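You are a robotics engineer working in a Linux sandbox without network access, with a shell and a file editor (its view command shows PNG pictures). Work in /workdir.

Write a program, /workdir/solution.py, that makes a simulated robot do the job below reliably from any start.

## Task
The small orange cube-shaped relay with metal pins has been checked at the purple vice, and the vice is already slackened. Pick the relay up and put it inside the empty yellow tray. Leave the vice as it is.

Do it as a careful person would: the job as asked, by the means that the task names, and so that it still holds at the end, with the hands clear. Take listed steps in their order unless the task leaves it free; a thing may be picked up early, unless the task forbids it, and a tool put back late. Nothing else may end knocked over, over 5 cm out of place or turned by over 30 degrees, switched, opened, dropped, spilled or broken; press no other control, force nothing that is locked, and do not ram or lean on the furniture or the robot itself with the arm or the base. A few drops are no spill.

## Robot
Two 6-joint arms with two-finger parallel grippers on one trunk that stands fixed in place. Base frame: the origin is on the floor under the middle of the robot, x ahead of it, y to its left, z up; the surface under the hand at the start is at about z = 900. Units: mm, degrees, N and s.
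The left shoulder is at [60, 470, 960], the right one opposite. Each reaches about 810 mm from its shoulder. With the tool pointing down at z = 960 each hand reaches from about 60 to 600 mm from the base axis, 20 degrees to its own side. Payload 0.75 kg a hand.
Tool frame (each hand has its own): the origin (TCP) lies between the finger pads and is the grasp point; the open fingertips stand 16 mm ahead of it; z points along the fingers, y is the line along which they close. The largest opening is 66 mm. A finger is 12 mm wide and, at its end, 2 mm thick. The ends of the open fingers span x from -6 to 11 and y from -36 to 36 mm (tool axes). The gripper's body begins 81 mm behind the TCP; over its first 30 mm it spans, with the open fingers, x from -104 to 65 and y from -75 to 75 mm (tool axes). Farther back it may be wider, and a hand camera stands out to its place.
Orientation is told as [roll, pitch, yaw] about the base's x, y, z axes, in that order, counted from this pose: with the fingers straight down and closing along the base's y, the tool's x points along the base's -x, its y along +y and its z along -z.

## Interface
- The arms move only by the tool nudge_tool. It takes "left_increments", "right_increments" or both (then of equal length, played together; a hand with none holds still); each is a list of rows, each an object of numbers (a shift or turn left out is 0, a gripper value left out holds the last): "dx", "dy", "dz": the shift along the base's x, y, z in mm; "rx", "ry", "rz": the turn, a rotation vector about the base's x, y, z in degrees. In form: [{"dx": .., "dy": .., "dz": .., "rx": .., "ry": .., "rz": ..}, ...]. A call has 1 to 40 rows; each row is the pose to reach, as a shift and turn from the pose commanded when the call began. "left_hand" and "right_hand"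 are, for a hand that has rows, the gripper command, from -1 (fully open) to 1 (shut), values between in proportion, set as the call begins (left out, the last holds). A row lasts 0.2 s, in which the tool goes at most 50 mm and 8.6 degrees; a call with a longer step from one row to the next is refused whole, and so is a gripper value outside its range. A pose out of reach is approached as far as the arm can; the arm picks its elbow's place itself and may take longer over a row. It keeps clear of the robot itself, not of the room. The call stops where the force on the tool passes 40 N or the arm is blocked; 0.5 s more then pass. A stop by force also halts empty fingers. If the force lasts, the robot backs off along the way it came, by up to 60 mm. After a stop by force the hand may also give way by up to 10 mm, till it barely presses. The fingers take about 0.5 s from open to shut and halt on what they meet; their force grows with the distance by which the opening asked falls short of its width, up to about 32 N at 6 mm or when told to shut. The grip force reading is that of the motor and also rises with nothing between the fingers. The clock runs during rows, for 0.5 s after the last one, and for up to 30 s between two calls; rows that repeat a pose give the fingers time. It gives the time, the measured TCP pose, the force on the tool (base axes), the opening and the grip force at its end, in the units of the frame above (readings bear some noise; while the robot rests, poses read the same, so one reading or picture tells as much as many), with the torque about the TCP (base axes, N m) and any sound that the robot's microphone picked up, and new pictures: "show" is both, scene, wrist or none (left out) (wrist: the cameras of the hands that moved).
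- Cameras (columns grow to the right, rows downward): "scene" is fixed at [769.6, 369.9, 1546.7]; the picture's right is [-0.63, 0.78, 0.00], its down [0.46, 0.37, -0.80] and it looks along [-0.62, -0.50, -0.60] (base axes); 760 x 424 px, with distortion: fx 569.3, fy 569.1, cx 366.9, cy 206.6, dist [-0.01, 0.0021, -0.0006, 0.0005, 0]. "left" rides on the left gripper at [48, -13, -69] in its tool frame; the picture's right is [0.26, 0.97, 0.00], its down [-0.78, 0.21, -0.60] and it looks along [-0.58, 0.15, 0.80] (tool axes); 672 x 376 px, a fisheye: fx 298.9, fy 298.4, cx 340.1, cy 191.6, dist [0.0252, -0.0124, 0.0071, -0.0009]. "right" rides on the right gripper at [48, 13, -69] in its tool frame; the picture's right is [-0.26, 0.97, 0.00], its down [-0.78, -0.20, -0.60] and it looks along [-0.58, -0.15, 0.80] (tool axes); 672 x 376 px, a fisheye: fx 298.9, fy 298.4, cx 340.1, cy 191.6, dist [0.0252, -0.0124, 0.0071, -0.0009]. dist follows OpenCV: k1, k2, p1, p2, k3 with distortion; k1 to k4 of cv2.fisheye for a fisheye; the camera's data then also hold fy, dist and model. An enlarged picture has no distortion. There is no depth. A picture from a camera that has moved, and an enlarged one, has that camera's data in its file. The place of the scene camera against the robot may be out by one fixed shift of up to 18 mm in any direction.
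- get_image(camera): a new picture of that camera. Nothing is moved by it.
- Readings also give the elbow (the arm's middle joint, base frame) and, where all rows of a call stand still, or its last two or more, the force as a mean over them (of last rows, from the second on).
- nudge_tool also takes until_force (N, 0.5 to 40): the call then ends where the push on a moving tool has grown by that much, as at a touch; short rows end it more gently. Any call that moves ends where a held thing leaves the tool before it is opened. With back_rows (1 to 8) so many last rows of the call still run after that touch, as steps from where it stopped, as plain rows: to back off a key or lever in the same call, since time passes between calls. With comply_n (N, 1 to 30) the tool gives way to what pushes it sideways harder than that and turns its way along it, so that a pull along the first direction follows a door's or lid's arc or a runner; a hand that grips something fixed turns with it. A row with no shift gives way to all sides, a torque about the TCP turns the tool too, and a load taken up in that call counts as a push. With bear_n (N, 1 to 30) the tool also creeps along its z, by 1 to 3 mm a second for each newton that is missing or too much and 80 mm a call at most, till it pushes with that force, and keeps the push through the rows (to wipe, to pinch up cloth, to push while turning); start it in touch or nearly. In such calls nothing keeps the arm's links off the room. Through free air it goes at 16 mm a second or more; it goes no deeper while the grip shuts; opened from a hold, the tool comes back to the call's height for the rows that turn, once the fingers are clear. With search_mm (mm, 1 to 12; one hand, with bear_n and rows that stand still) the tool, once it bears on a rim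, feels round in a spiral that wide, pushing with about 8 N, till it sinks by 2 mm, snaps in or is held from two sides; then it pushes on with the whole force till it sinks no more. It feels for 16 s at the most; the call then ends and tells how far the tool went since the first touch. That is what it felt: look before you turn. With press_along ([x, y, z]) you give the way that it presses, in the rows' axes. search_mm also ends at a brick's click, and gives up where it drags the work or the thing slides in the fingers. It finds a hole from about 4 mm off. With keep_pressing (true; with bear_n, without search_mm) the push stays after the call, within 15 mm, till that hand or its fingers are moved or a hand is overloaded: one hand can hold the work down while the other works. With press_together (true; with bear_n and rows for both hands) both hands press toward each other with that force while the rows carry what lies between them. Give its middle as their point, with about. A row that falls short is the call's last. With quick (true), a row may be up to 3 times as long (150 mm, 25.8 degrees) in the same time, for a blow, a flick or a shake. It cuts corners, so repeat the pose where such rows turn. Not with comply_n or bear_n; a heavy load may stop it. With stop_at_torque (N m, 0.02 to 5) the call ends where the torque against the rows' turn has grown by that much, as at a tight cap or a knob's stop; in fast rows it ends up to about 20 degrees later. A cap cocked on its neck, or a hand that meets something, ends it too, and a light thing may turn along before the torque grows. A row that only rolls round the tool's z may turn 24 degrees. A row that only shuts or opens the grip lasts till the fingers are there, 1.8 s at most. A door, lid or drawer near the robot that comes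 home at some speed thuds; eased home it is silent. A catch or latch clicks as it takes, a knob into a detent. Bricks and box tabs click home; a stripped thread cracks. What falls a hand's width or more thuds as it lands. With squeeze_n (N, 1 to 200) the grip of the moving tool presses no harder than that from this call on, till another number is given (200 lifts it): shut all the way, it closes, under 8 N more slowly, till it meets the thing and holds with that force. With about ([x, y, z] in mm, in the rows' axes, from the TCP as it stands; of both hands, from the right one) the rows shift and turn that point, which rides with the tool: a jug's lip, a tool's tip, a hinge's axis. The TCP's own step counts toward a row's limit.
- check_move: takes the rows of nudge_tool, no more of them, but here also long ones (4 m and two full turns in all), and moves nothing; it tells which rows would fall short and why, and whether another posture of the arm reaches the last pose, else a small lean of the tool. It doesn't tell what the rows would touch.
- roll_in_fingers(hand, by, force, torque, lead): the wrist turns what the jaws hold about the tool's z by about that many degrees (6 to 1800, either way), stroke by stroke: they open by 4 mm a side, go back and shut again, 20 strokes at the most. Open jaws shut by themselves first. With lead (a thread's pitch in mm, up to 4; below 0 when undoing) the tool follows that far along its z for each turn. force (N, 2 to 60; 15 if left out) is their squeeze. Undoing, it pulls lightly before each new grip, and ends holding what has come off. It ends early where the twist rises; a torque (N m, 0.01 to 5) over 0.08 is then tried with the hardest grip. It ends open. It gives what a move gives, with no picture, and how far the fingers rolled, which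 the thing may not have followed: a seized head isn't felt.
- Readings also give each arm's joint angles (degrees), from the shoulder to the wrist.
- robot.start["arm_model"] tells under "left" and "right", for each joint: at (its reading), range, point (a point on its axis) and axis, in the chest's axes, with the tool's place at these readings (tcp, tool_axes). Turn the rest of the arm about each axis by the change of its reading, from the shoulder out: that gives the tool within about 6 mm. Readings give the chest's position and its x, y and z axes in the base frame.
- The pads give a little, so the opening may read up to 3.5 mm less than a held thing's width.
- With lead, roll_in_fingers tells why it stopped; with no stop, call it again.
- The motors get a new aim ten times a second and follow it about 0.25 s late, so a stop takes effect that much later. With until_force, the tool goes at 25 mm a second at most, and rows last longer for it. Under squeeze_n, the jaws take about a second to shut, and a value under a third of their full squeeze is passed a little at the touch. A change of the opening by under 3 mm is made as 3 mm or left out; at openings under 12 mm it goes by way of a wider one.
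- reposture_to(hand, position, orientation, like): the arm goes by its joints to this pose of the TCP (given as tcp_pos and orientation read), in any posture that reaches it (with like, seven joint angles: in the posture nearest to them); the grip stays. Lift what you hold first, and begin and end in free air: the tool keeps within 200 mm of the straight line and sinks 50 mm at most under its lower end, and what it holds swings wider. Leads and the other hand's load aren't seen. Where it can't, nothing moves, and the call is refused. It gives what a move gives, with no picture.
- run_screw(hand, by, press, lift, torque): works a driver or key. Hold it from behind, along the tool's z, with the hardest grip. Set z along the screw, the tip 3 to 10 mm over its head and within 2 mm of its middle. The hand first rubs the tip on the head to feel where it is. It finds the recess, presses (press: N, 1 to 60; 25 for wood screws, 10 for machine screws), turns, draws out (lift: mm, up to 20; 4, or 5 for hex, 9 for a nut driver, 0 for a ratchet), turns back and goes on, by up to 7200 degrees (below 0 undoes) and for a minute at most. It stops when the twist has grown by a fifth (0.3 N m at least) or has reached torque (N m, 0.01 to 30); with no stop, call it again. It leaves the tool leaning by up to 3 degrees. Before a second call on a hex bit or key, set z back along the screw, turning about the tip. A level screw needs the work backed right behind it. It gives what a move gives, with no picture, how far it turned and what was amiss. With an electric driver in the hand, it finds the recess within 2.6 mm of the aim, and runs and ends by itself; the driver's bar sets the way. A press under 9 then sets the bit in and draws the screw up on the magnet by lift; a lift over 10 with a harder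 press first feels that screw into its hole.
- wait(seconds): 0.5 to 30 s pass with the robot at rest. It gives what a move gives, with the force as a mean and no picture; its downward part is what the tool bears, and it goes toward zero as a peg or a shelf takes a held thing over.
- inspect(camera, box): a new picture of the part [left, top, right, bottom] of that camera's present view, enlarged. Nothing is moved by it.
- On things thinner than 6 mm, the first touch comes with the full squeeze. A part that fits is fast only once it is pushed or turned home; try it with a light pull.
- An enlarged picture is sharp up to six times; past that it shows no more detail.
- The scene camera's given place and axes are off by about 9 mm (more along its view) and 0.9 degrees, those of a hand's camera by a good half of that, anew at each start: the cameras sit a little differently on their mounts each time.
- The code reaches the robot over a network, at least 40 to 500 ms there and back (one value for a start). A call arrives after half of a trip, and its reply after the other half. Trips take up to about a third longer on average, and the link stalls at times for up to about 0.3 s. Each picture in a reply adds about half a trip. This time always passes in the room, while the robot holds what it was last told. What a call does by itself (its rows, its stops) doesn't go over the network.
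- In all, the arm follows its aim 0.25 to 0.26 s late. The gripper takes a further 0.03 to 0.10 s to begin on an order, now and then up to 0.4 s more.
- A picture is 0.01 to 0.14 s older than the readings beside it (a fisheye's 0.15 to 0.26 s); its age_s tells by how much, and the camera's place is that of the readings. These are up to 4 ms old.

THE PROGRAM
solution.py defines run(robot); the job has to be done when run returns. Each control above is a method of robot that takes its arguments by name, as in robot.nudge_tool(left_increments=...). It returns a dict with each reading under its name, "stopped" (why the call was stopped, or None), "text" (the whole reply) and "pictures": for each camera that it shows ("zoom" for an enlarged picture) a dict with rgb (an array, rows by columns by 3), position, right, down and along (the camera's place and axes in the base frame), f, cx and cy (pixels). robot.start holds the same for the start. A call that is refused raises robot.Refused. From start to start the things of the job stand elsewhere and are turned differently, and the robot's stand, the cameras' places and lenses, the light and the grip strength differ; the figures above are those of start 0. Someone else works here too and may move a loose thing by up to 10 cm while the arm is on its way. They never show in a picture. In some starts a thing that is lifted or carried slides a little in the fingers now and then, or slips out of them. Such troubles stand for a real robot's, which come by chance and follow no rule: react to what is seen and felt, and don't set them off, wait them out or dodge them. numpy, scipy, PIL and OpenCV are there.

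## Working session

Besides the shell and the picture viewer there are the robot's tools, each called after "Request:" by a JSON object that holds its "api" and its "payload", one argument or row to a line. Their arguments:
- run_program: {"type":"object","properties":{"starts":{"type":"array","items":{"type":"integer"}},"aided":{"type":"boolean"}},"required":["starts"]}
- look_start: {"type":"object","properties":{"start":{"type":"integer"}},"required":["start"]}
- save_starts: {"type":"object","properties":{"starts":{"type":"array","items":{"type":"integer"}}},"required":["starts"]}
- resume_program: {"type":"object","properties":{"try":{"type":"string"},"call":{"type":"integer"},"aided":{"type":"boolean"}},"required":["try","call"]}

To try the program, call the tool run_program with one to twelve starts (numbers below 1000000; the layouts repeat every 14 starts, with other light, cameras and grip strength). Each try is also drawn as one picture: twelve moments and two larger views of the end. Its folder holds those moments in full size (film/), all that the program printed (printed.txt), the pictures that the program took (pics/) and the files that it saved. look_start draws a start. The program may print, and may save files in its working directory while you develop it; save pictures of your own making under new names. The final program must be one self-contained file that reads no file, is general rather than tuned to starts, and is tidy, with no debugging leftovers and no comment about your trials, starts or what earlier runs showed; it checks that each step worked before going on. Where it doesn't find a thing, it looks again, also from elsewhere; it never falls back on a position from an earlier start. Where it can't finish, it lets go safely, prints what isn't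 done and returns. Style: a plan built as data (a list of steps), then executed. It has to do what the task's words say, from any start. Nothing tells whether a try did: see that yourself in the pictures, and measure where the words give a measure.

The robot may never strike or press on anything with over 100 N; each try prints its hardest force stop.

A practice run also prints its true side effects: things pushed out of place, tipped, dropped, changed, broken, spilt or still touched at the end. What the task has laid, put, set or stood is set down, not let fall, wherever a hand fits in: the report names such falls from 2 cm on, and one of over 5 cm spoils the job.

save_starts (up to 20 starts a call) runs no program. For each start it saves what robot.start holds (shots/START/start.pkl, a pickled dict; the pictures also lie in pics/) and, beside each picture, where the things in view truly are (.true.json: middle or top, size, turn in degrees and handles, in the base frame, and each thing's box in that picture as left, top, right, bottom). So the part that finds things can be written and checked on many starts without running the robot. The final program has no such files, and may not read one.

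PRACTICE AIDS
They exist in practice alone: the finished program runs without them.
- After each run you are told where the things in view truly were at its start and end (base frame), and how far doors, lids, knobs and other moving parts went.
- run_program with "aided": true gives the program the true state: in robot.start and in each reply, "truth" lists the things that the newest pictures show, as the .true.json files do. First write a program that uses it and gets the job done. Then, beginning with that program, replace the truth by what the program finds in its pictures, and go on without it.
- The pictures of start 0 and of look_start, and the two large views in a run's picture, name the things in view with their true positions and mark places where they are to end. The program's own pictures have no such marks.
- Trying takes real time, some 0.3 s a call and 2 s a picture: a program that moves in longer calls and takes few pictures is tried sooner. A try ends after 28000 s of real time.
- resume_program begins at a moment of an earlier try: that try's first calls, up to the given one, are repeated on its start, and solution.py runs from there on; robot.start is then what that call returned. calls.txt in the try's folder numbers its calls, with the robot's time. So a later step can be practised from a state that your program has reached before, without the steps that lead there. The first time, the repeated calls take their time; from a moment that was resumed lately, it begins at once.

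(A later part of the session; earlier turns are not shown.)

View /workdir/runs/009_start32/film.png

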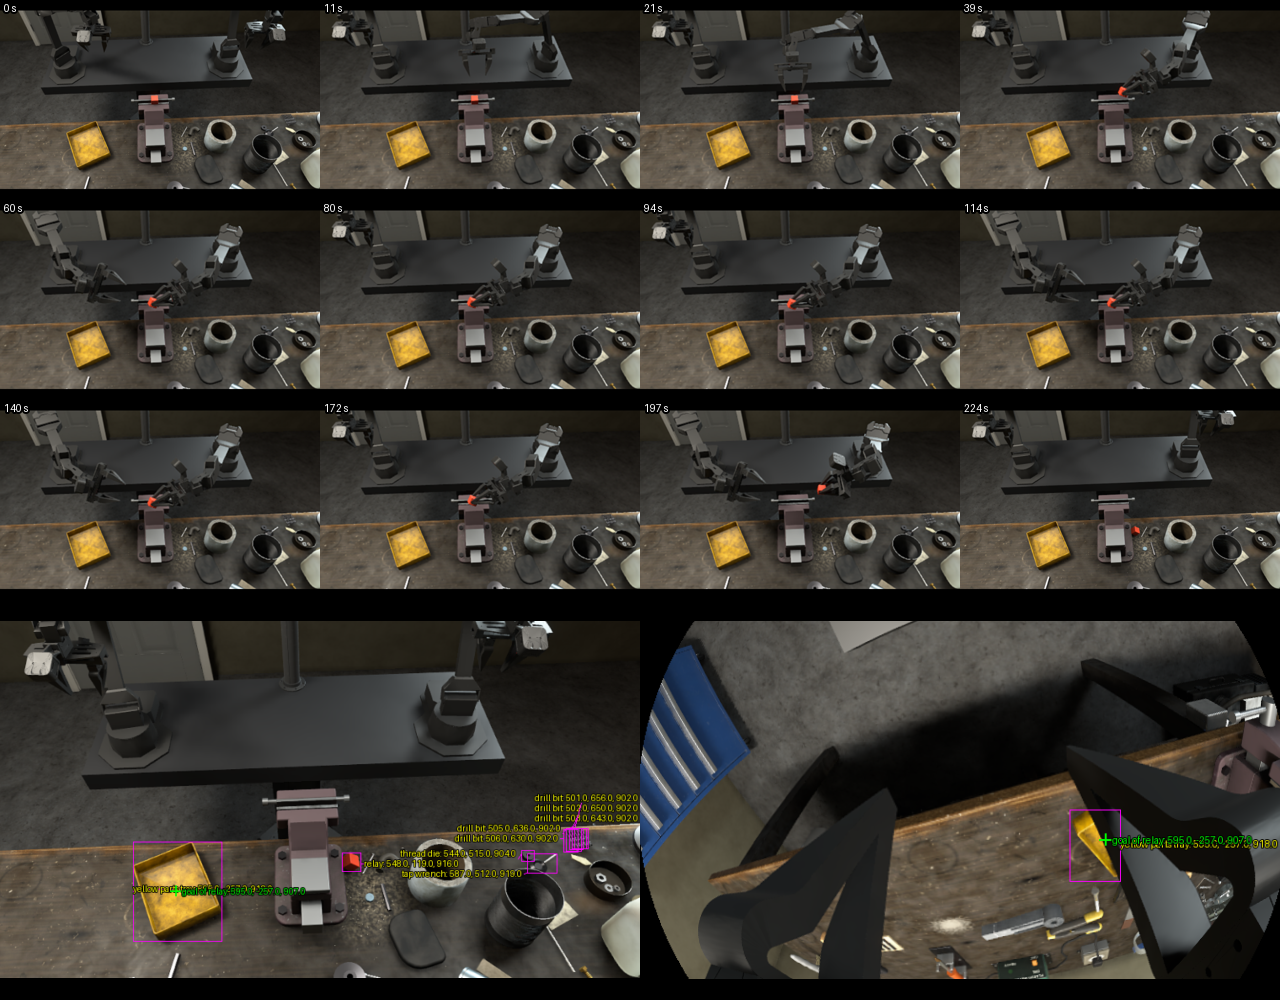

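```bash
cd /workdir && wc -l main.py && sed -n 1,330p main.py
```

```text
1103 main.py
"""Take the relay off the vice and set it down inside the yellow tray.

The scene camera gives the rough places; the hand cameras, calibrated against
their own fingers, guide the last stretch.  Where one arm cannot reach both the
relay and the tray, the relay is passed to the other hand.  The plan is a list
of steps; each checks its own result, and a setback leads to a new plan.

Poses are 4 x 4 matrices in the base frame; units are mm, degrees and N.
"""
import itertools
from collections import namedtuple

import cv2
import numpy as np
from numpy.linalg import inv, norm
from scipy.spatial.transform import Rotation

# The things.
BENCH_Z = 900.0
RELAY_HALF = np.array([14.0, 14.0, 13.0])
RELAY_AREA = 1080.0                         # what it shows from a slant, mm2
PIN_LENGTH = 8.0
TRAY_HALF = np.array([87.5, 67.5, 18.0])
TRAY_WALL = 3.0
EDGE_RADIUS = 1.5
VICE_TOP = 151.0                            # height of the jaws over the bench
# Boxes (low corner, high corner) round the vice, from the middle of a relay on its jaws.
VICE_BOXES = np.array([
    [(-38, -68, -55), (36, 58, -13)],       # jaws
    [(-72, -36, -140), (-20, 26, -22)],     # sliding head
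    [(-10, -46, -164), (75, 36, -15)],      # neck
    [(60, -46, -164), (182, 36, -52)],      # body and anvil
    [(8, -78, -164), (200, 68, -145)],      # foot
    [(160, -26, -135), (228, 16, -95)],     # slide
    [(-105, -105, -125), (-70, 95, -98)],   # screw bar
], float)

# The hands, in the tool frame.
OPEN_GAP = 66.0
PAD = np.array([3.0, 0.0, 9.0])             # where the middle of the held relay belongs
FINGER_EDGES = (                            # outline of the open +y finger: from, to, samples
    ((8.0, 34.9, 16.0), (18.4, 56.0, -35.0), 24),
    ((-2.1, 33.0, 14.0), (-21.1, 38.2, -40.0), 24),
    ((5.0, 33.0, 15.8), (-2.0, 33.0, 15.4), 4),
)
FINGER_HULL = (                             # of the shut +y finger, as far as the camera sees it
    (9, 0, 17), (9, 3, 17), (-3, 0, 17), (19, 24, -35), (24, 24, -45), (22, 52, -52), (-22, 0, -40),
    (-30, 50, -60), (-30, 0, -110), (20, 60, -80))
LOOK_FROM = ((30.0, 0.0, -105.0), (5.0, 0.0, -45.0))    # stops on the way in to a grip
BODY_GAP = (20.0, 31.0)                     # openings that mean a grip on two plain faces
EMPTY_GAP = 15.0
RELEASE_GAP = 46.0

# Motion.
FULL_REACH = 603.0                          # shoulder to wrist
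LINK_RADIUS = 35.0
TRAVEL_Z = BENCH_Z + 225.0
HOVER = 60.0
LIFT = 25.0
CARE_LEVELS = (1.0, 0.6, 0.3)               # shares of the full margins, tried in turn
MAX_PLANS = 12

UP = np.array([0.0, 0.0, 1.0])
TOOL_DOWN = np.diag([-1.0, 1.0, -1.0])
CORNERS = np.array(list(itertools.product((-1.0, 1.0), repeat=3)))
FACES = np.vstack([np.eye(3), -np.eye(3)])
EDGES = np.array([pair for pair in itertools.combinations(FACES, 2) if pair[0] @ pair[1] == 0])


class Setback(Exception):
    """A step did not give its result, so a new plan is needed."""


class Impasse(Exception):
    """No plan can finish the job."""


# ---------------------------------------------------------------- geometry

def unit(vectors):
    return vectors / norm(vectors, axis=-1, keepdims=True)


def frame(axes, origin):
    pose = np.eye(4)
    pose[:3, :3], pose[:3, 3] = axes, origin
    return pose


def shift(vector):
    return frame(np.eye(3), vector)


def rotation(degrees):
    return Rotation.from_rotvec(degrees, degrees=True).as_matrix()


def rotation_vector(axes):
    return Rotation.from_matrix(axes).as_rotvec(degrees=True)


def placed(pose, points):
    return np.asarray(points) @ pose[:3, :3].T + pose[:3, 3]


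def angle(a, b):
    return np.degrees(np.arctan2(norm(np.cross(a, b)), np.dot(a, b)))


def distance(a, b):
    return norm(a[:3, 3] - b[:3, 3])


def nearest_face(pose, direction):
    """The face normal of a box, in the box's own axes, that points most nearly this way."""
    return FACES[np.argmax(FACES @ pose[:3, :3].T @ direction)]


def stood(pose, eye, height):
    """A sighted box, set level and slid along the line of sight till its middle is at this height."""
    top = pose[:3, :3] @ nearest_face(pose, UP)
    sight = pose[:3, 3] - eye
    return frame(rotation(np.degrees(np.cross(top, UP))) @ pose[:3, :3],
                 eye + sight * (height - eye[2]) / sight[2])


def settled(relay, eye):
    """A sighted relay, stood on the bench or on the vice's jaws if it shows at about that height."""
    for height in BENCH_Z + RELAY_HALF[2] + np.array([0, VICE_TOP]):
        if abs(relay[2, 3] - height) < 25 + 0.05 * norm(relay[:3, 3] - eye) and eye[2] > height + 30:
            return stood(relay, eye, height)
    return relay


def grip_on(inward, across, lean):
    """Tool pose in the relay's frame: closing along `across`, leaning from `inward`."""
    axes = np.column_stack([np.cross(across, inward), across, inward]) @ rotation([0, -lean, 0])
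    return frame(axes, -axes @ PAD)


# ------------------------------------------------------------------ vision

class View:
    """A picture with its camera; `offset` corrects the camera's place, in its own axes."""

    def __init__(self, picture, offset=(0.0, 0.0, 0.0)):
        self.rgb = picture["rgb"]
        self.axes = np.column_stack([picture["right"], picture["down"], picture["along"]])
        self.stated = frame(self.axes, picture["position"])
        self.eye = placed(self.stated, offset)
        self.focal = np.array([picture["f"], picture.get("fy", picture["f"])])
        self.centre = np.array([picture["cx"], picture["cy"]])
        self.fisheye = picture.get("model") == "fisheye"
        self.dist = np.array(picture.get("dist", np.zeros(5)), float)
        self.open = np.ones(self.rgb.shape[:2], np.uint8)       # 0 where the hand blocks the view

    def project(self, local):
        """Pixels of points given in the camera's axes (hand cameras and enlargements)."""
        if not self.fisheye:
            return self.centre + self.focal * local[..., :2] / local[..., 2:]
        side = norm(local[..., :2], axis=-1, keepdims=True) + 1e-9
        theta = np.arctan2(side, local[..., 2:])
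        bent = theta * np.polyval([*self.dist[::-1], 1.0], theta ** 2)
        return self.centre + self.focal * local[..., :2] * bent / side

    def pixels(self, points):
        return self.project((points - self.eye) @ self.axes)

    def block(self, points):
        """Mark what lies behind the hull of these points as hidden."""
        hull = cv2.convexHull(self.pixels(points).astype(np.int32))
        cv2.fillConvexPoly(self.open, hull, 0)
        cv2.polylines(self.open, [hull], True, 0, 8)

    def rays(self, pixels):
        ideal = ((np.asarray(pixels, float) - self.centre) / self.focal).reshape(-1, 1, 2)
        undistort = cv2.fisheye.undistortPoints if self.fisheye else cv2.undistortPoints
        flat = undistort(ideal, np.eye(3), self.dist).reshape(-1, 2)
        return unit(np.column_stack([flat, np.ones(len(flat))])) @ self.axes.T


def gradients(rgb, blur=1.2):
    level = cv2.GaussianBlur(np.log(rgb.astype(np.float32) + 12), (0, 0), blur)
    return cv2.Sobel(level, cv2.CV_32F, 1, 0) / 8, cv2.Sobel(level, cv2.CV_32F, 0, 1) / 8


def sampled(image, pixels):
    return cv2.remap(image, pixels.astype(np.float32), None, cv2.INTER_LINEAR)


def camera_offset(views, mount):
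    """Where a hand camera truly sits: the shift that lays the fingers' outline on its pictures."""
    edges = [(np.multiply(a, (1, side, 1)), np.multiply(b, (1, side, 1)), count)
             for a, b, count in FINGER_EDGES for side in (-1, 1)]
    points = np.vstack([np.linspace(a, b, count + 1)[1:] for a, b, count in edges])
    onward = points + np.vstack([np.tile(unit(b - a), (count, 1)) for a, b, count in edges])
    points, onward = placed(inv(mount), points), placed(inv(mount), onward)
    slopes = [gradients(view.rgb) for view in views]
    best = np.zeros(3)
    for count, step in ((11, (1.0, 1.0, 2.0)), (4, (0.25, 0.25, 0.5))):
        trials = best + np.array(list(itertools.product(range(-count, count + 1), repeat=3))) * step
        pixels = views[0].project(points - trials[:, None])
        way = unit(views[0].project(onward - trials[:, None]) - pixels).astype(np.float32)
        score = 0.0
        for slope_x, slope_y in slopes:
            gx, gy = sampled(slope_x, pixels), sampled(slope_y, pixels)
            across = norm(gy * way[..., :1] - gx * way[..., 1:], axis=-1)
            along = norm(gx * way[..., :1] + gy * way[..., 1:], axis=-1)
            edge = np.maximum(across - 1.5 * along, 0)
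            score = score + (edge / (edge + 0.03)).mean(axis=1)
        best = trials[np.argmax(score)]
    return best


def colours(rgb):
    """Red, green, blue and the hue in degrees from red toward yellow."""
    red, green, blue = cv2.split(cv2.GaussianBlur(rgb.astype(np.float32), (0, 0), 0.8))
    return red, green, blue, 60 * (green - blue) / np.maximum(red - np.minimum(green, blue), 1)


def orange(rgb):
    """Masks of what is surely and what is possibly the relay's colour."""
    red, green, _, hue = colours(rgb)
    redness = (red - green) / (red + 10)
    sure = (redness > 0.45) & (hue > -8) & (hue < 19) & (red > 60)
    shaded = (redness > 0.38) & (hue > -12) & (hue < 21) & (red > 18)
    glaring = (red > 215) & (red - green > 40) & (hue > -8) & (hue < 30)
    return sure, shaded | glaring


def yellow(rgb):
    """Masks of what is surely and what is possibly the tray's colour."""
    red, green, blue, hue = colours(rgb)
    depth = (red - blue) / (red + 10)
    sure = (depth > 0.62) & (hue > 37) & (hue < 64) & (red > 60)
    shaded = (depth > 0.5) & (hue > 35) & (hue < 66) & (red > 30)
    glaring = (depth > 0.28) & (hue > 37) & (hue < 66) & (red > 170)
    return sure, shaded | glaring


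def patches(masks, speck, bridge):
    """Outlines (pixels) of the coloured patches, largest first; near pieces count as one."""
    sure, possible = masks
    mask = cv2.morphologyEx(possible.astype(np.uint8), cv2.MORPH_OPEN, np.ones((speck, speck)))
    count, labels = cv2.connectedComponents(mask)
    mask = (np.bincount(labels[sure & (mask > 0)], minlength=count) >= 3 * speck ** 2)[labels]
    count, labels = cv2.connectedComponents(cv2.dilate(mask.astype(np.uint8), np.ones((bridge, bridge))))
    labels = labels * mask
    sizes = np.bincount(labels.ravel(), minlength=count)[1:]
    outlines = []
    for label in np.argsort(-sizes)[:8] + 1:
        pieces, _ = cv2.findContours((labels == label).astype(np.uint8),
                                     cv2.RETR_EXTERNAL, cv2.CHAIN_APPROX_NONE)
        outlines.append(np.vstack(pieces)[:, 0])
    return outlines


def rough_place(view, outline):
    """The middle of a relay that would show this outline."""
    rays = view.rays(cv2.convexHull(outline)[:, 0])
    sight = unit(rays.min(axis=0) + rays.max(axis=0))
    solid_angle = norm(np.cross(rays, np.roll(rays, 1, axis=0)).sum(axis=0)) / 2
    return view.eye + sight * np.sqrt(RELAY_AREA / max(solid_angle, 1e-9))


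def clue_maps(view, coloured, grain):
    """For each pixel: its share of the colour, its edge (as a doubled angle), whether it counts."""
    def spread(image):
        return sum(cv2.GaussianBlur(image.astype(np.float32), (0, 0), width * grain)
                   for width in (0.5, 2.5)) / 2

    gx, gy = gradients(view.rgb, grain)
    cos, sin = (gx * gx - gy * gy).sum(axis=-1), (2 * gx * gy).sum(axis=-1)
    scale = np.hypot(cos, sin) + (0.1 / grain) ** 2
    counts = cv2.erode(view.open, np.ones((int(4 * grain),) * 2), borderValue=0)
    return cv2.merge([spread(coloured), spread(cos / scale), spread(sin / scale), counts.astype(np.float32)])


def box_evidence(view, clues, grain, half, axes, middles):
    """How well boxes at these poses suit the picture (0 to about 0.75), and over how many pixels.

    A box should have the colour just inside its outline but not just outside it,
    and the picture should have an edge wherever the box shows one.
    """
    first, second = EDGES[:, 0], EDGES[:, 1]
    spots = (((first + second) * (half - 0.3 * EDGE_RADIUS))[:, None]
             + (np.cross(first, second) * half)[:, None] * np.linspace(-0.9, 0.9, 10)[:, None])
    pixels = view.pixels(spots.reshape(-1, 3) @ axes.transpose(0, 2, 1) + middles[:, None])
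    steps = np.gradient(pixels.reshape(len(axes), *spots.shape[:2], 2), axis=2).reshape(pixels.shape)
    length = norm(steps, axis=-1) + 1e-9
    nx, ny = -steps[..., 1] / length, steps[..., 0] / length
    _, cos, sin, counts = np.moveaxis(sampled(clues, pixels), -1, 0)
    eye = np.einsum("nij,ni->nj", axes, view.eye - middles)
    facing = [np.repeat((eye @ face.T - abs(face) @ half) / norm(eye, axis=1, keepdims=True),
                        spots.shape[1], axis=1) for face in (first, second)]
    side = (np.sign(facing[0]) - np.sign(facing[1])) / 2
    outline = counts * length * abs(side)
    shown = outline + counts * length * np.clip(np.minimum(*facing) / 0.3, 0, 1)
    outward = 2 * grain * np.stack([nx * side, ny * side], axis=-1)
    contrast = (sampled(clues, pixels - outward) - sampled(clues, pixels + outward))[..., 0]
    edge = cos * (nx * nx - ny * ny) + sin * 2 * nx * ny
    extent = (outline + shown).sum(axis=1) + 1e-9
    return (contrast * outline + edge * shown).sum(axis=1) / extent, extent / 2


def fit_box(view, coloured, grain, half, guesses, shifts, turns):
    """Agreement and pose of the box that suits the picture best, narrowed down from random trials.

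    `grain` is the blur of an edge in mm; the rows of `shifts` and `turns` tell how
    far a guess may well be off.
    """
    scale = view.focal[0] / norm(guesses[0][:3, 3] - view.eye)
    grain = max(grain * scale, 1.0)
    clues = clue_maps(view, coloured, grain)
    random = np.random.default_rng(0)
    fits = []
    for guess in guesses:
        mean, spread = np.zeros(6), np.eye(6)
        for count in [1200] + [250] * 22:
            trials = random.multivariate_normal(mean, spread, count)
            axes = rotation(trials[:, 3:] @ turns) @ guess[:3, :3]
            middles = guess[:3, 3] + trials[:, :3] @ shifts
            agreement, extent = box_evidence(view, clues, grain, half, axes, middles)
            merit = (agreement - 0.2) * extent / (9 * half[0] * scale) - 0.008 * (trials ** 2).sum(axis=1)
            best = np.argsort(-merit)[:25]
            moves = trials[best] - mean
            mean, spread = trials[best].mean(axis=0), 0.3 * spread + 0.7 * moves.T @ moves / len(best)
        fits.append((merit[best[0]], agreement[best[0]], frame(axes[best[0]], middles[best[0]])))
    return max(fits, key=lambda fit: fit[0])[1:]
```

```bash
cd /workdir && sed -n 330,700p main.py
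```

```text
def fit_relay(view, expected=None):
    """The relay's pose in an enlarged picture, or None."""
    sure, possible = orange(view.rgb)
    outlines = patches((sure, possible), 5, 5)
    if not outlines:
        return None
    sight = rough_place(view, outlines[0]) - view.eye
    if expected is None:
        guesses = [frame(rotation([0, 0, yaw]), view.eye + share * sight)
                   for share in (1.0, 0.8) for yaw in (0, 30, -30)]
        turns, least = np.diag([6.0, 6.0, 15.0]), 0.48
    else:
        sights = (unit(sight) * norm(expected[:3, 3] - view.eye), sight, 0.8 * sight)
        guesses = [frame(expected[:3, :3], view.eye + line) for line in sights] + [expected]
        turns, least = np.diag([6.0, 6.0, 6.0]), 0.4
    coloured = (possible | (view.rgb > (245, 190, 190)).all(axis=-1)).astype(np.float32)
    agreement, pose = fit_box(view, coloured, 0.4, RELAY_HALF, guesses,
                              5 * np.eye(3) + 0.1 * np.outer(unit(sight), sight), turns)
    body = placed(pose, np.array(list(itertools.product(np.linspace(-0.8, 0.8, 5), repeat=3))) * RELAY_HALF)
    filled = sampled(coloured, view.pixels(body)[None]).mean()
    return pose if agreement > least and filled > least + 0.1 else None


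def pin_face(view, relay):
    """The face with the pins (a normal in the relay's axes) if the picture shows it, else None."""
    slope = norm(np.concatenate(gradients(view.rgb), axis=-1), axis=-1)
    grid = np.stack(np.meshgrid(*[np.linspace(-9.5, 9.5, 40)] * 2), axis=-1)
    sight = view.eye - relay[:3, 3]
    marks = {}
    for index, face in enumerate(FACES):
        if angle(relay[:3, :3] @ face, view.eye - placed(relay, face * RELAY_HALF)) < 72:
            spots = face * RELAY_HALF + grid @ np.eye(3)[face == 0]
            per_mm = sampled(slope, view.pixels(placed(relay, spots))) * view.focal[0] / norm(sight)
            marks[index] = np.percentile(per_mm, 85)
    busiest = max(marks, key=marks.get)
    return FACES[busiest] if marks[busiest] > 0.35 else None


def fit_tray(view, expected=None):
    """The tray's pose in a picture, or None."""
    sure, possible = yellow(view.rgb)
    height = BENCH_Z + TRAY_HALF[2]
    for outline in patches((sure, possible & (view.open > 0)), 3, 15)[:3]:
        rays = view.rays(outline)
        rays = rays[rays[:, 2] < -0.15]
        if len(rays) < 120:
            continue
        spots = view.eye + rays * (height - view.eye[2]) / rays[:, 2:]
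        (x, y), sides, _ = cv2.minAreaRect(spots[:, :2].astype(np.float32))
        if not 1.5 * TRAY_HALF[1] < max(sides) < 5 * TRAY_HALF[0]:
            continue
        middle = np.array([x, y, height])
        guesses = [frame(rotation([0, 0, yaw]), middle) for yaw in range(0, 180, 30)]
        if expected is not None and norm(expected[:3, 3] - middle) < 2 * TRAY_HALF[0]:
            guesses.append(expected)
        tilt = 3.0 if view.fisheye else 0.7
        agreement, pose = fit_box(view, possible, 1.5, TRAY_HALF, guesses,
                                  np.diag([35.0, 35.0, 8.0]), np.diag([tilt, tilt, 15.0]))
        if agreement > 0.48:
            return stood(pose, view.eye, height)
    return None


# ----------------------------------------------------- reach and clearance

def hand_shape(gap):
    """Points on the hand (tool frame) and the room that each of them should be given."""
    fingers = [(x, side * (gap / 2 + 2 + 0.41 * back), 16 - back, 3 + 0.2 * back)
               for back in np.linspace(7, 87, 9) for side in (-1, 1)
               for x in (max(-2 - 0.35 * back, -28), min(8 + 0.2 * back, 28))]
    body = [(x, y, z, 20) for z in (-81, -120, -170)
            for x in np.linspace(-104, 65, 7) for y in np.linspace(-75, 75, 7)
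            if z == -81 or x in (-104, 65) or abs(y) == 75]
    camera = [(48, y, -69, 18) for y in (-13, 13)]
    shape = np.array(fingers + body + camera)
    return shape[:, :3], shape[:, 3]


OPEN_HAND = hand_shape(OPEN_GAP)
NARROW_HAND = hand_shape(RELEASE_GAP)


def relay_shape(pins):
    """Corner points of the relay in its own frame, with the pins' ends where they are known."""
    body = CORNERS * RELAY_HALF
    return body if pins is None else np.vstack([body, CORNERS * 0.6 * RELAY_HALF * (1 - abs(pins))
                                                + pins * (RELAY_HALF + PIN_LENGTH)])


def reach(care):
    """The span from shoulder to wrist that a plan may count on."""
    return FULL_REACH - 14 * care


class Arm:
    """One arm: its latest readings, its camera and what it can reach."""

    def __init__(self, name, start):
        model = start["arm_model"][name]
        joints = np.array(model["point"])
        self.name = name
        self.shoulder = joints[1] + start["chest position"]
        self.upper = norm(joints[3] - joints[1])
        self.fore = norm(joints[5] - joints[3])
        self.hand = norm(model["tcp"] - joints[5])
        self.rest = frame(TOOL_DOWN, self.shoulder * (1, 0.94, 1) + (190, 0, 220))
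        self.engaged = False        # whether its fingers may be round something
        self.read(start)
        self.finger_views = [View(start["pictures"][name])]
        self.mount = inv(self.pose) @ self.finger_views[0].stated

    def read(self, reply):
        turn = Rotation.from_euler("xyz", reply[f"{self.name}_orientation"], degrees=True)
        self.pose = frame(turn.as_matrix() @ TOOL_DOWN, reply[f"{self.name}_tcp_pos"])
        self.gap = reply[f"{self.name}_finger_gap"]

    def heading(self, point):
        return np.degrees(np.arctan2(point[1] - self.shoulder[1], point[0] - self.shoulder[0]))

    def wrist(self, pose):
        return pose[:3, 3] - self.hand * pose[:3, 2]

    def elbow(self, wrist):
        span = norm(wrist - self.shoulder)
        way = (wrist - self.shoulder) / span
        along = (span ** 2 + self.upper ** 2 - self.fore ** 2) / (2 * span)
        rise = np.sqrt(max(self.upper ** 2 - along ** 2, 0))
        return self.shoulder + along * way + rise * unit(UP - way[2] * way)

    def can_take(self, pose, care):
        """Whether the pose is in reach, with the wrist clear of its stops and of its dead point."""
        wrist = self.wrist(pose)
        if not 230 < norm(wrist - self.shoulder) <= reach(care) or abs(self.heading(wrist)) > 110:
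            return False
        forearm = wrist - self.elbow(wrist)
        hinge = np.cross(forearm, pose[:3, 2])
        return (10 + 10 * care < angle(forearm, pose[:3, 2]) < 125 - 4 * care
                and angle(hinge, pose[:3, 1]) < 150 - 15 * care
                and angle(hinge, np.cross(UP, wrist - self.shoulder)) < 130 - 15 * care)

    def drawn_in(self, pose, care=1.0):
        """The pose, moved level toward the shoulder as far as it takes to be in reach."""
        line = self.wrist(pose) - self.shoulder
        excess = norm(line[:2]) - np.sqrt(max(reach(care) ** 2 - line[2] ** 2, 0))
        return shift(-max(excess, 0) * unit(line * (1, 1, 0))) @ pose

    def between(self, start, goal, shares):
        """Poses on the way from start to goal; the hand turns without winding up the wrist."""
        ends = []
        for pose in (start, goal):
            heading = self.heading(self.wrist(pose))
            turn = rotation_vector(rotation([0, 0, -heading]) @ pose[:3, :3] @ TOOL_DOWN)
            ends.append(np.concatenate([pose[:3, 3], [heading], turn]))
        blends = [ends[0] + share * (ends[1] - ends[0]) for share in shares]
        return [self.drawn_in(frame(rotation([0, 0, blend[3]]) @ rotation(blend[4:]) @ TOOL_DOWN,
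                                    blend[:3]), care=0) for blend in blends]


class Room:
    """What the arms have to keep clear of; `care` (0 to 1) scales the margins that they keep."""

    def __init__(self):
        self.vice = None
        self.tray = None

    def gaps(self, points):
        gaps = points[:, 2] - BENCH_Z
        if self.vice is not None:
            local = placed(inv(self.vice), points)[:, None]
            beyond = np.maximum(VICE_BOXES[:, 0] - local, local - VICE_BOXES[:, 1])
            gaps = np.minimum(gaps, norm(np.maximum(beyond, 0), axis=-1).min(axis=1))
        if self.tray is None:
            return gaps
        x, y, z = placed(inv(self.tray), points).T
        outside = np.maximum(abs(x) - TRAY_HALF[0], abs(y) - TRAY_HALF[1])
        beside = np.maximum(abs(outside + TRAY_WALL / 2) - TRAY_WALL / 2, 0)
        return np.minimum(gaps, np.hypot(beside, np.maximum(z - TRAY_HALF[2], 0)))

    def in_tray(self, point):
        x, y, z = placed(inv(self.tray), point)
        return max(abs(x) - TRAY_HALF[0], abs(y) - TRAY_HALF[1]) < -10 and z < TRAY_HALF[2]

    def spare(self, arm, pose, shape, care):
        """The least room that is left beyond the margins, for the hand and the arm's links."""
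        wrist = arm.wrist(pose)
        elbow = arm.elbow(wrist)
        links = np.vstack([np.linspace(arm.shoulder, elbow, 9)[3:], np.linspace(elbow, wrist, 11)])
        points, margins = shape
        gaps = self.gaps(np.vstack([placed(pose, points), links]))
        margins = np.concatenate([care * margins, np.full(len(links), LINK_RADIUS + care * 15)])
        return (gaps - margins).min()

    def allows(self, arm, poses, shape, care):
        return (all(arm.can_take(pose, care) for pose in poses)
                and all(self.spare(arm, pose, shape, care) >= 0 for pose in poses))

    def route(self, arm, start, goal, shape):
        """Waypoints to the goal, straight or by way of the travel height; None if all are blocked."""
        def raised(pose):
            return arm.drawn_in(shift(UP * max(TRAVEL_Z - pose[2, 3], 0)) @ pose)

        def clear(a, b):
            shares = np.linspace(0, 1, 3 + int(distance(a, b) / 25))[1:]
            return all(self.spare(arm, pose, shape, 1) >= least for pose in arm.between(a, b, shares))

        least = min(0, self.spare(arm, start, shape, 1) - 2, self.spare(arm, goal, shape, 1) - 2)
        top, end = raised(start), raised(goal)
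        arch = arm.drawn_in(shift(UP * 70) @ arm.between(top, end, [0.5])[0])
        options = [[goal], [end, goal], [top, goal], [top, end, goal], [top, arch, end, goal]]
        for stops in options[0 if distance(start, goal) < 300 else 3:]:
            if all(clear(a, b) for a, b in zip([start] + stops, stops)):
                return stops
        return None


# ----------------------------------------------------------------- choices

def vice_under(relay):
    """The vice's pose, from that of the relay on its jaws."""
    ahead = relay[:3, :3] @ nearest_face(relay, FACES[0])
    return frame(rotation([0, 0, np.degrees(np.arctan2(ahead[1], ahead[0]))]),
                 (*relay[:2, 3], BENCH_Z + VICE_TOP + RELAY_HALF[2]))


def laden_hand(grip):
    """The hand's shape together with the relay that it holds."""
    corners = placed(inv(grip), CORNERS * (RELAY_HALF + PIN_LENGTH / 2))
    return np.vstack([NARROW_HAND[0], corners]), np.concatenate([NARROW_HAND[1], np.full(8, 12.0)])


def lookout(room, arm, spot):
    """A pose at travel height from which the hand's camera sees the spot past the fingers."""
    heading = rotation([0, 0, arm.heading(spot)])
    for lean in range(10, 70, 5):
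        axes = heading @ rotation([0, -lean, 0]) @ TOOL_DOWN
        sight = axes @ rotation([0, -16, 0]) @ UP
        eye = axes @ arm.mount[:3, 3]
        pose = frame(axes, spot - eye + sight * (TRAVEL_Z + eye[2] - spot[2]) / sight[2])
        if room.allows(arm, [pose], OPEN_HAND, 1):
            return pose
    return None


def approach(pose):
    """The stops on the way in to a grip, ending with the grip itself."""
    return [pose @ shift(back) for back in LOOK_FROM] + [pose]


def can_pick(room, arm, relay, grip, care):
    """Reach is judged on the relay as it shows to the hand, clearance on the relay as it must stand."""
    def stops(pose):
        return approach(pose @ grip) + [shift(UP * LIFT) @ pose @ grip]

    standing = settled(relay, relay[:3, 3] + 200 * UP)
    return (all(arm.can_take(pose, care) for pose in stops(relay))
            and all(room.spare(arm, pose, OPEN_HAND, care) >= 0 for pose in stops(standing)))


def grips_from_above(room, arm, relay, pins, leans, care):
    """Grips on two plain faces that this arm can come in to and lift from, best first.

    While the pins have not been seen, a careful grip comes from the robot's side,
    so that the hand's camera sees the face that the scene camera cannot.
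    """
    inward = nearest_face(relay, -UP)
    sides = [face for face in FACES if face @ inward == 0 and (pins is None or face @ pins == 0)]
    sides.sort(key=lambda face: -(relay[:3, :3] @ face)[1])
    for across in sides[:1] if pins is None and care > 0.4 else sides:
        for lean in leans:
            grip = grip_on(inward, across, lean)
            if can_pick(room, arm, relay, grip, care):
                yield grip


def tray_spots(tray):
    """Points on the tray's floor well clear of its walls, the middle first."""
    spots = sorted(itertools.product((0, -20, 20, -38, 38), (0, -18, 18)), key=norm)
    return placed(tray, [(x, y, TRAY_WALL - TRAY_HALF[2]) for x, y in spots])


def landing(room, arm, grip, pins, spots, care):
    """A tool pose that sets the held relay down on one of the spots as flat as may be, or None."""
    def axes_for(lean, heading=0):
        return rotation([0, 0, heading]) @ rotation([0, -lean, 0]) @ TOOL_DOWN

    def tilt(lean):
        relay = frame(axes_for(lean), np.zeros(3)) @ held
        return angle(relay[:3, :3] @ nearest_face(relay, UP), UP)

    held = inv(grip)
    corners = placed(held, relay_shape(pins))
    for lean in sorted(np.arange(0, 51, 2.5), key=tilt):
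        if tilt(lean) > 6 + 30 * (1 - care):
            break
        options = []
        for swing in (0, -20, 20, -40, 40):
            axes = axes_for(lean, arm.heading(spots[0]) + swing)
            origins = spots - (*(axes @ held[:3, 3])[:2], (corners @ axes.T)[:, 2].min())
            spans = norm(origins + UP * HOVER - arm.hand * axes[:, 2] - arm.shoulder, axis=1)
            options += [(index, frame(axes, origins[index])) for index in np.flatnonzero(spans <= reach(care))]
        for _, pose in sorted(options, key=lambda option: option[0]):
            if room.allows(arm, [shift(UP * rise) @ pose for rise in (0, HOVER / 2, HOVER)], NARROW_HAND, care):
                return pose
    return None


def grips_from_other_hand(grip, pins):
    """Grips on the two faces beside the holding fingers, from the side that these leave free."""
    closing = FACES[np.argmax(FACES @ grip[:3, 1])]
    for outward in sorted(FACES, key=lambda face: -face @ grip[:3, 2]):
        across = np.cross(outward, closing)
        if across.any() and angle(outward, grip[:3, 2]) < 70 and (pins is None or across @ pins == 0):
            for lean, sign in itertools.product((15, 25, 5), (1, -1)):
                yield grip_on(-outward, sign * across, lean)


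def meeting(room, giver, taker, grip, taken, care):
    """The giver's pose, over the bench if may be, at which the taker can get the grip `taken`."""
    def basis(first, toward):
        second = unit(toward - first * (toward @ first))
        return np.column_stack([first, second, np.cross(first, second)])

    in_relay = basis(unit(grip[:3, 2] - taken[:3, 2]), grip[:3, 0])
    across = unit((taker.shoulder - giver.shoulder) * (0, 1, 0))
    ahead = np.arange(max(room.vice[0, 3] + 80, 400), 330, -35)
    for x, roll, y in itertools.product(ahead, np.radians((45, 60, 30)), (0, -40, 40)):
        axes = basis(across, np.array([np.sin(roll), 0, -np.cos(roll)])) @ in_relay.T
        relay = frame(axes, (x, y, TRAVEL_Z + 20))
        if all(room.allows(arm, approach(relay @ hold), OPEN_HAND, care + 0.3)
               for arm, hold in ((giver, grip), (taker, taken))):
            return relay @ grip
    return None


# --------------------------------------------------------------- the robot

class Job:
    """The robot, what is known of the things, and the steps that a plan is made of."""

    def __init__(self, robot):
        self.robot = robot
        self.arms = [Arm(name, robot.start) for name in ("left", "right")]
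        self.room = Room()
        self.offsets = {name: np.zeros(3) for name in ("scene", "left", "right")}
        self.relay = None           # its pose, None while it is lost
        self.pins = None            # its face with the pins, None while unknown
        self.holder = None          # the arm that holds it
        self.grip = None            # that arm's tool pose in the relay's frame
        self.laid_down = False      # whether it has been set down, and not gripped since
        self.last_places = {}       # of the relay and the tray
        self.seen_close = False     # whether a hand has had a close look at the relay

    def other(self, arm):
        return self.arms[arm is self.arms[0]]

    # Moving.

    def play(self, arm, poses, **options):
        """Send the arm through the poses; tells why it stopped early, if it did."""
        origin = arm.pose
        for first in range(0, len(poses), 40):
            batch = poses[first:first + 40]
            rows = [dict(zip(("dx", "dy", "dz", "rx", "ry", "rz"),
                             map(float, (*(pose[:3, 3] - origin[:3, 3]),
                                         *rotation_vector(pose[:3, :3] @ origin[:3, :3].T)))))
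                    for pose in batch]
            reply = self.robot.nudge_tool(**{f"{arm.name}_increments": rows}, **options)
            self.take_in(reply)
            if reply["stopped"]:
```

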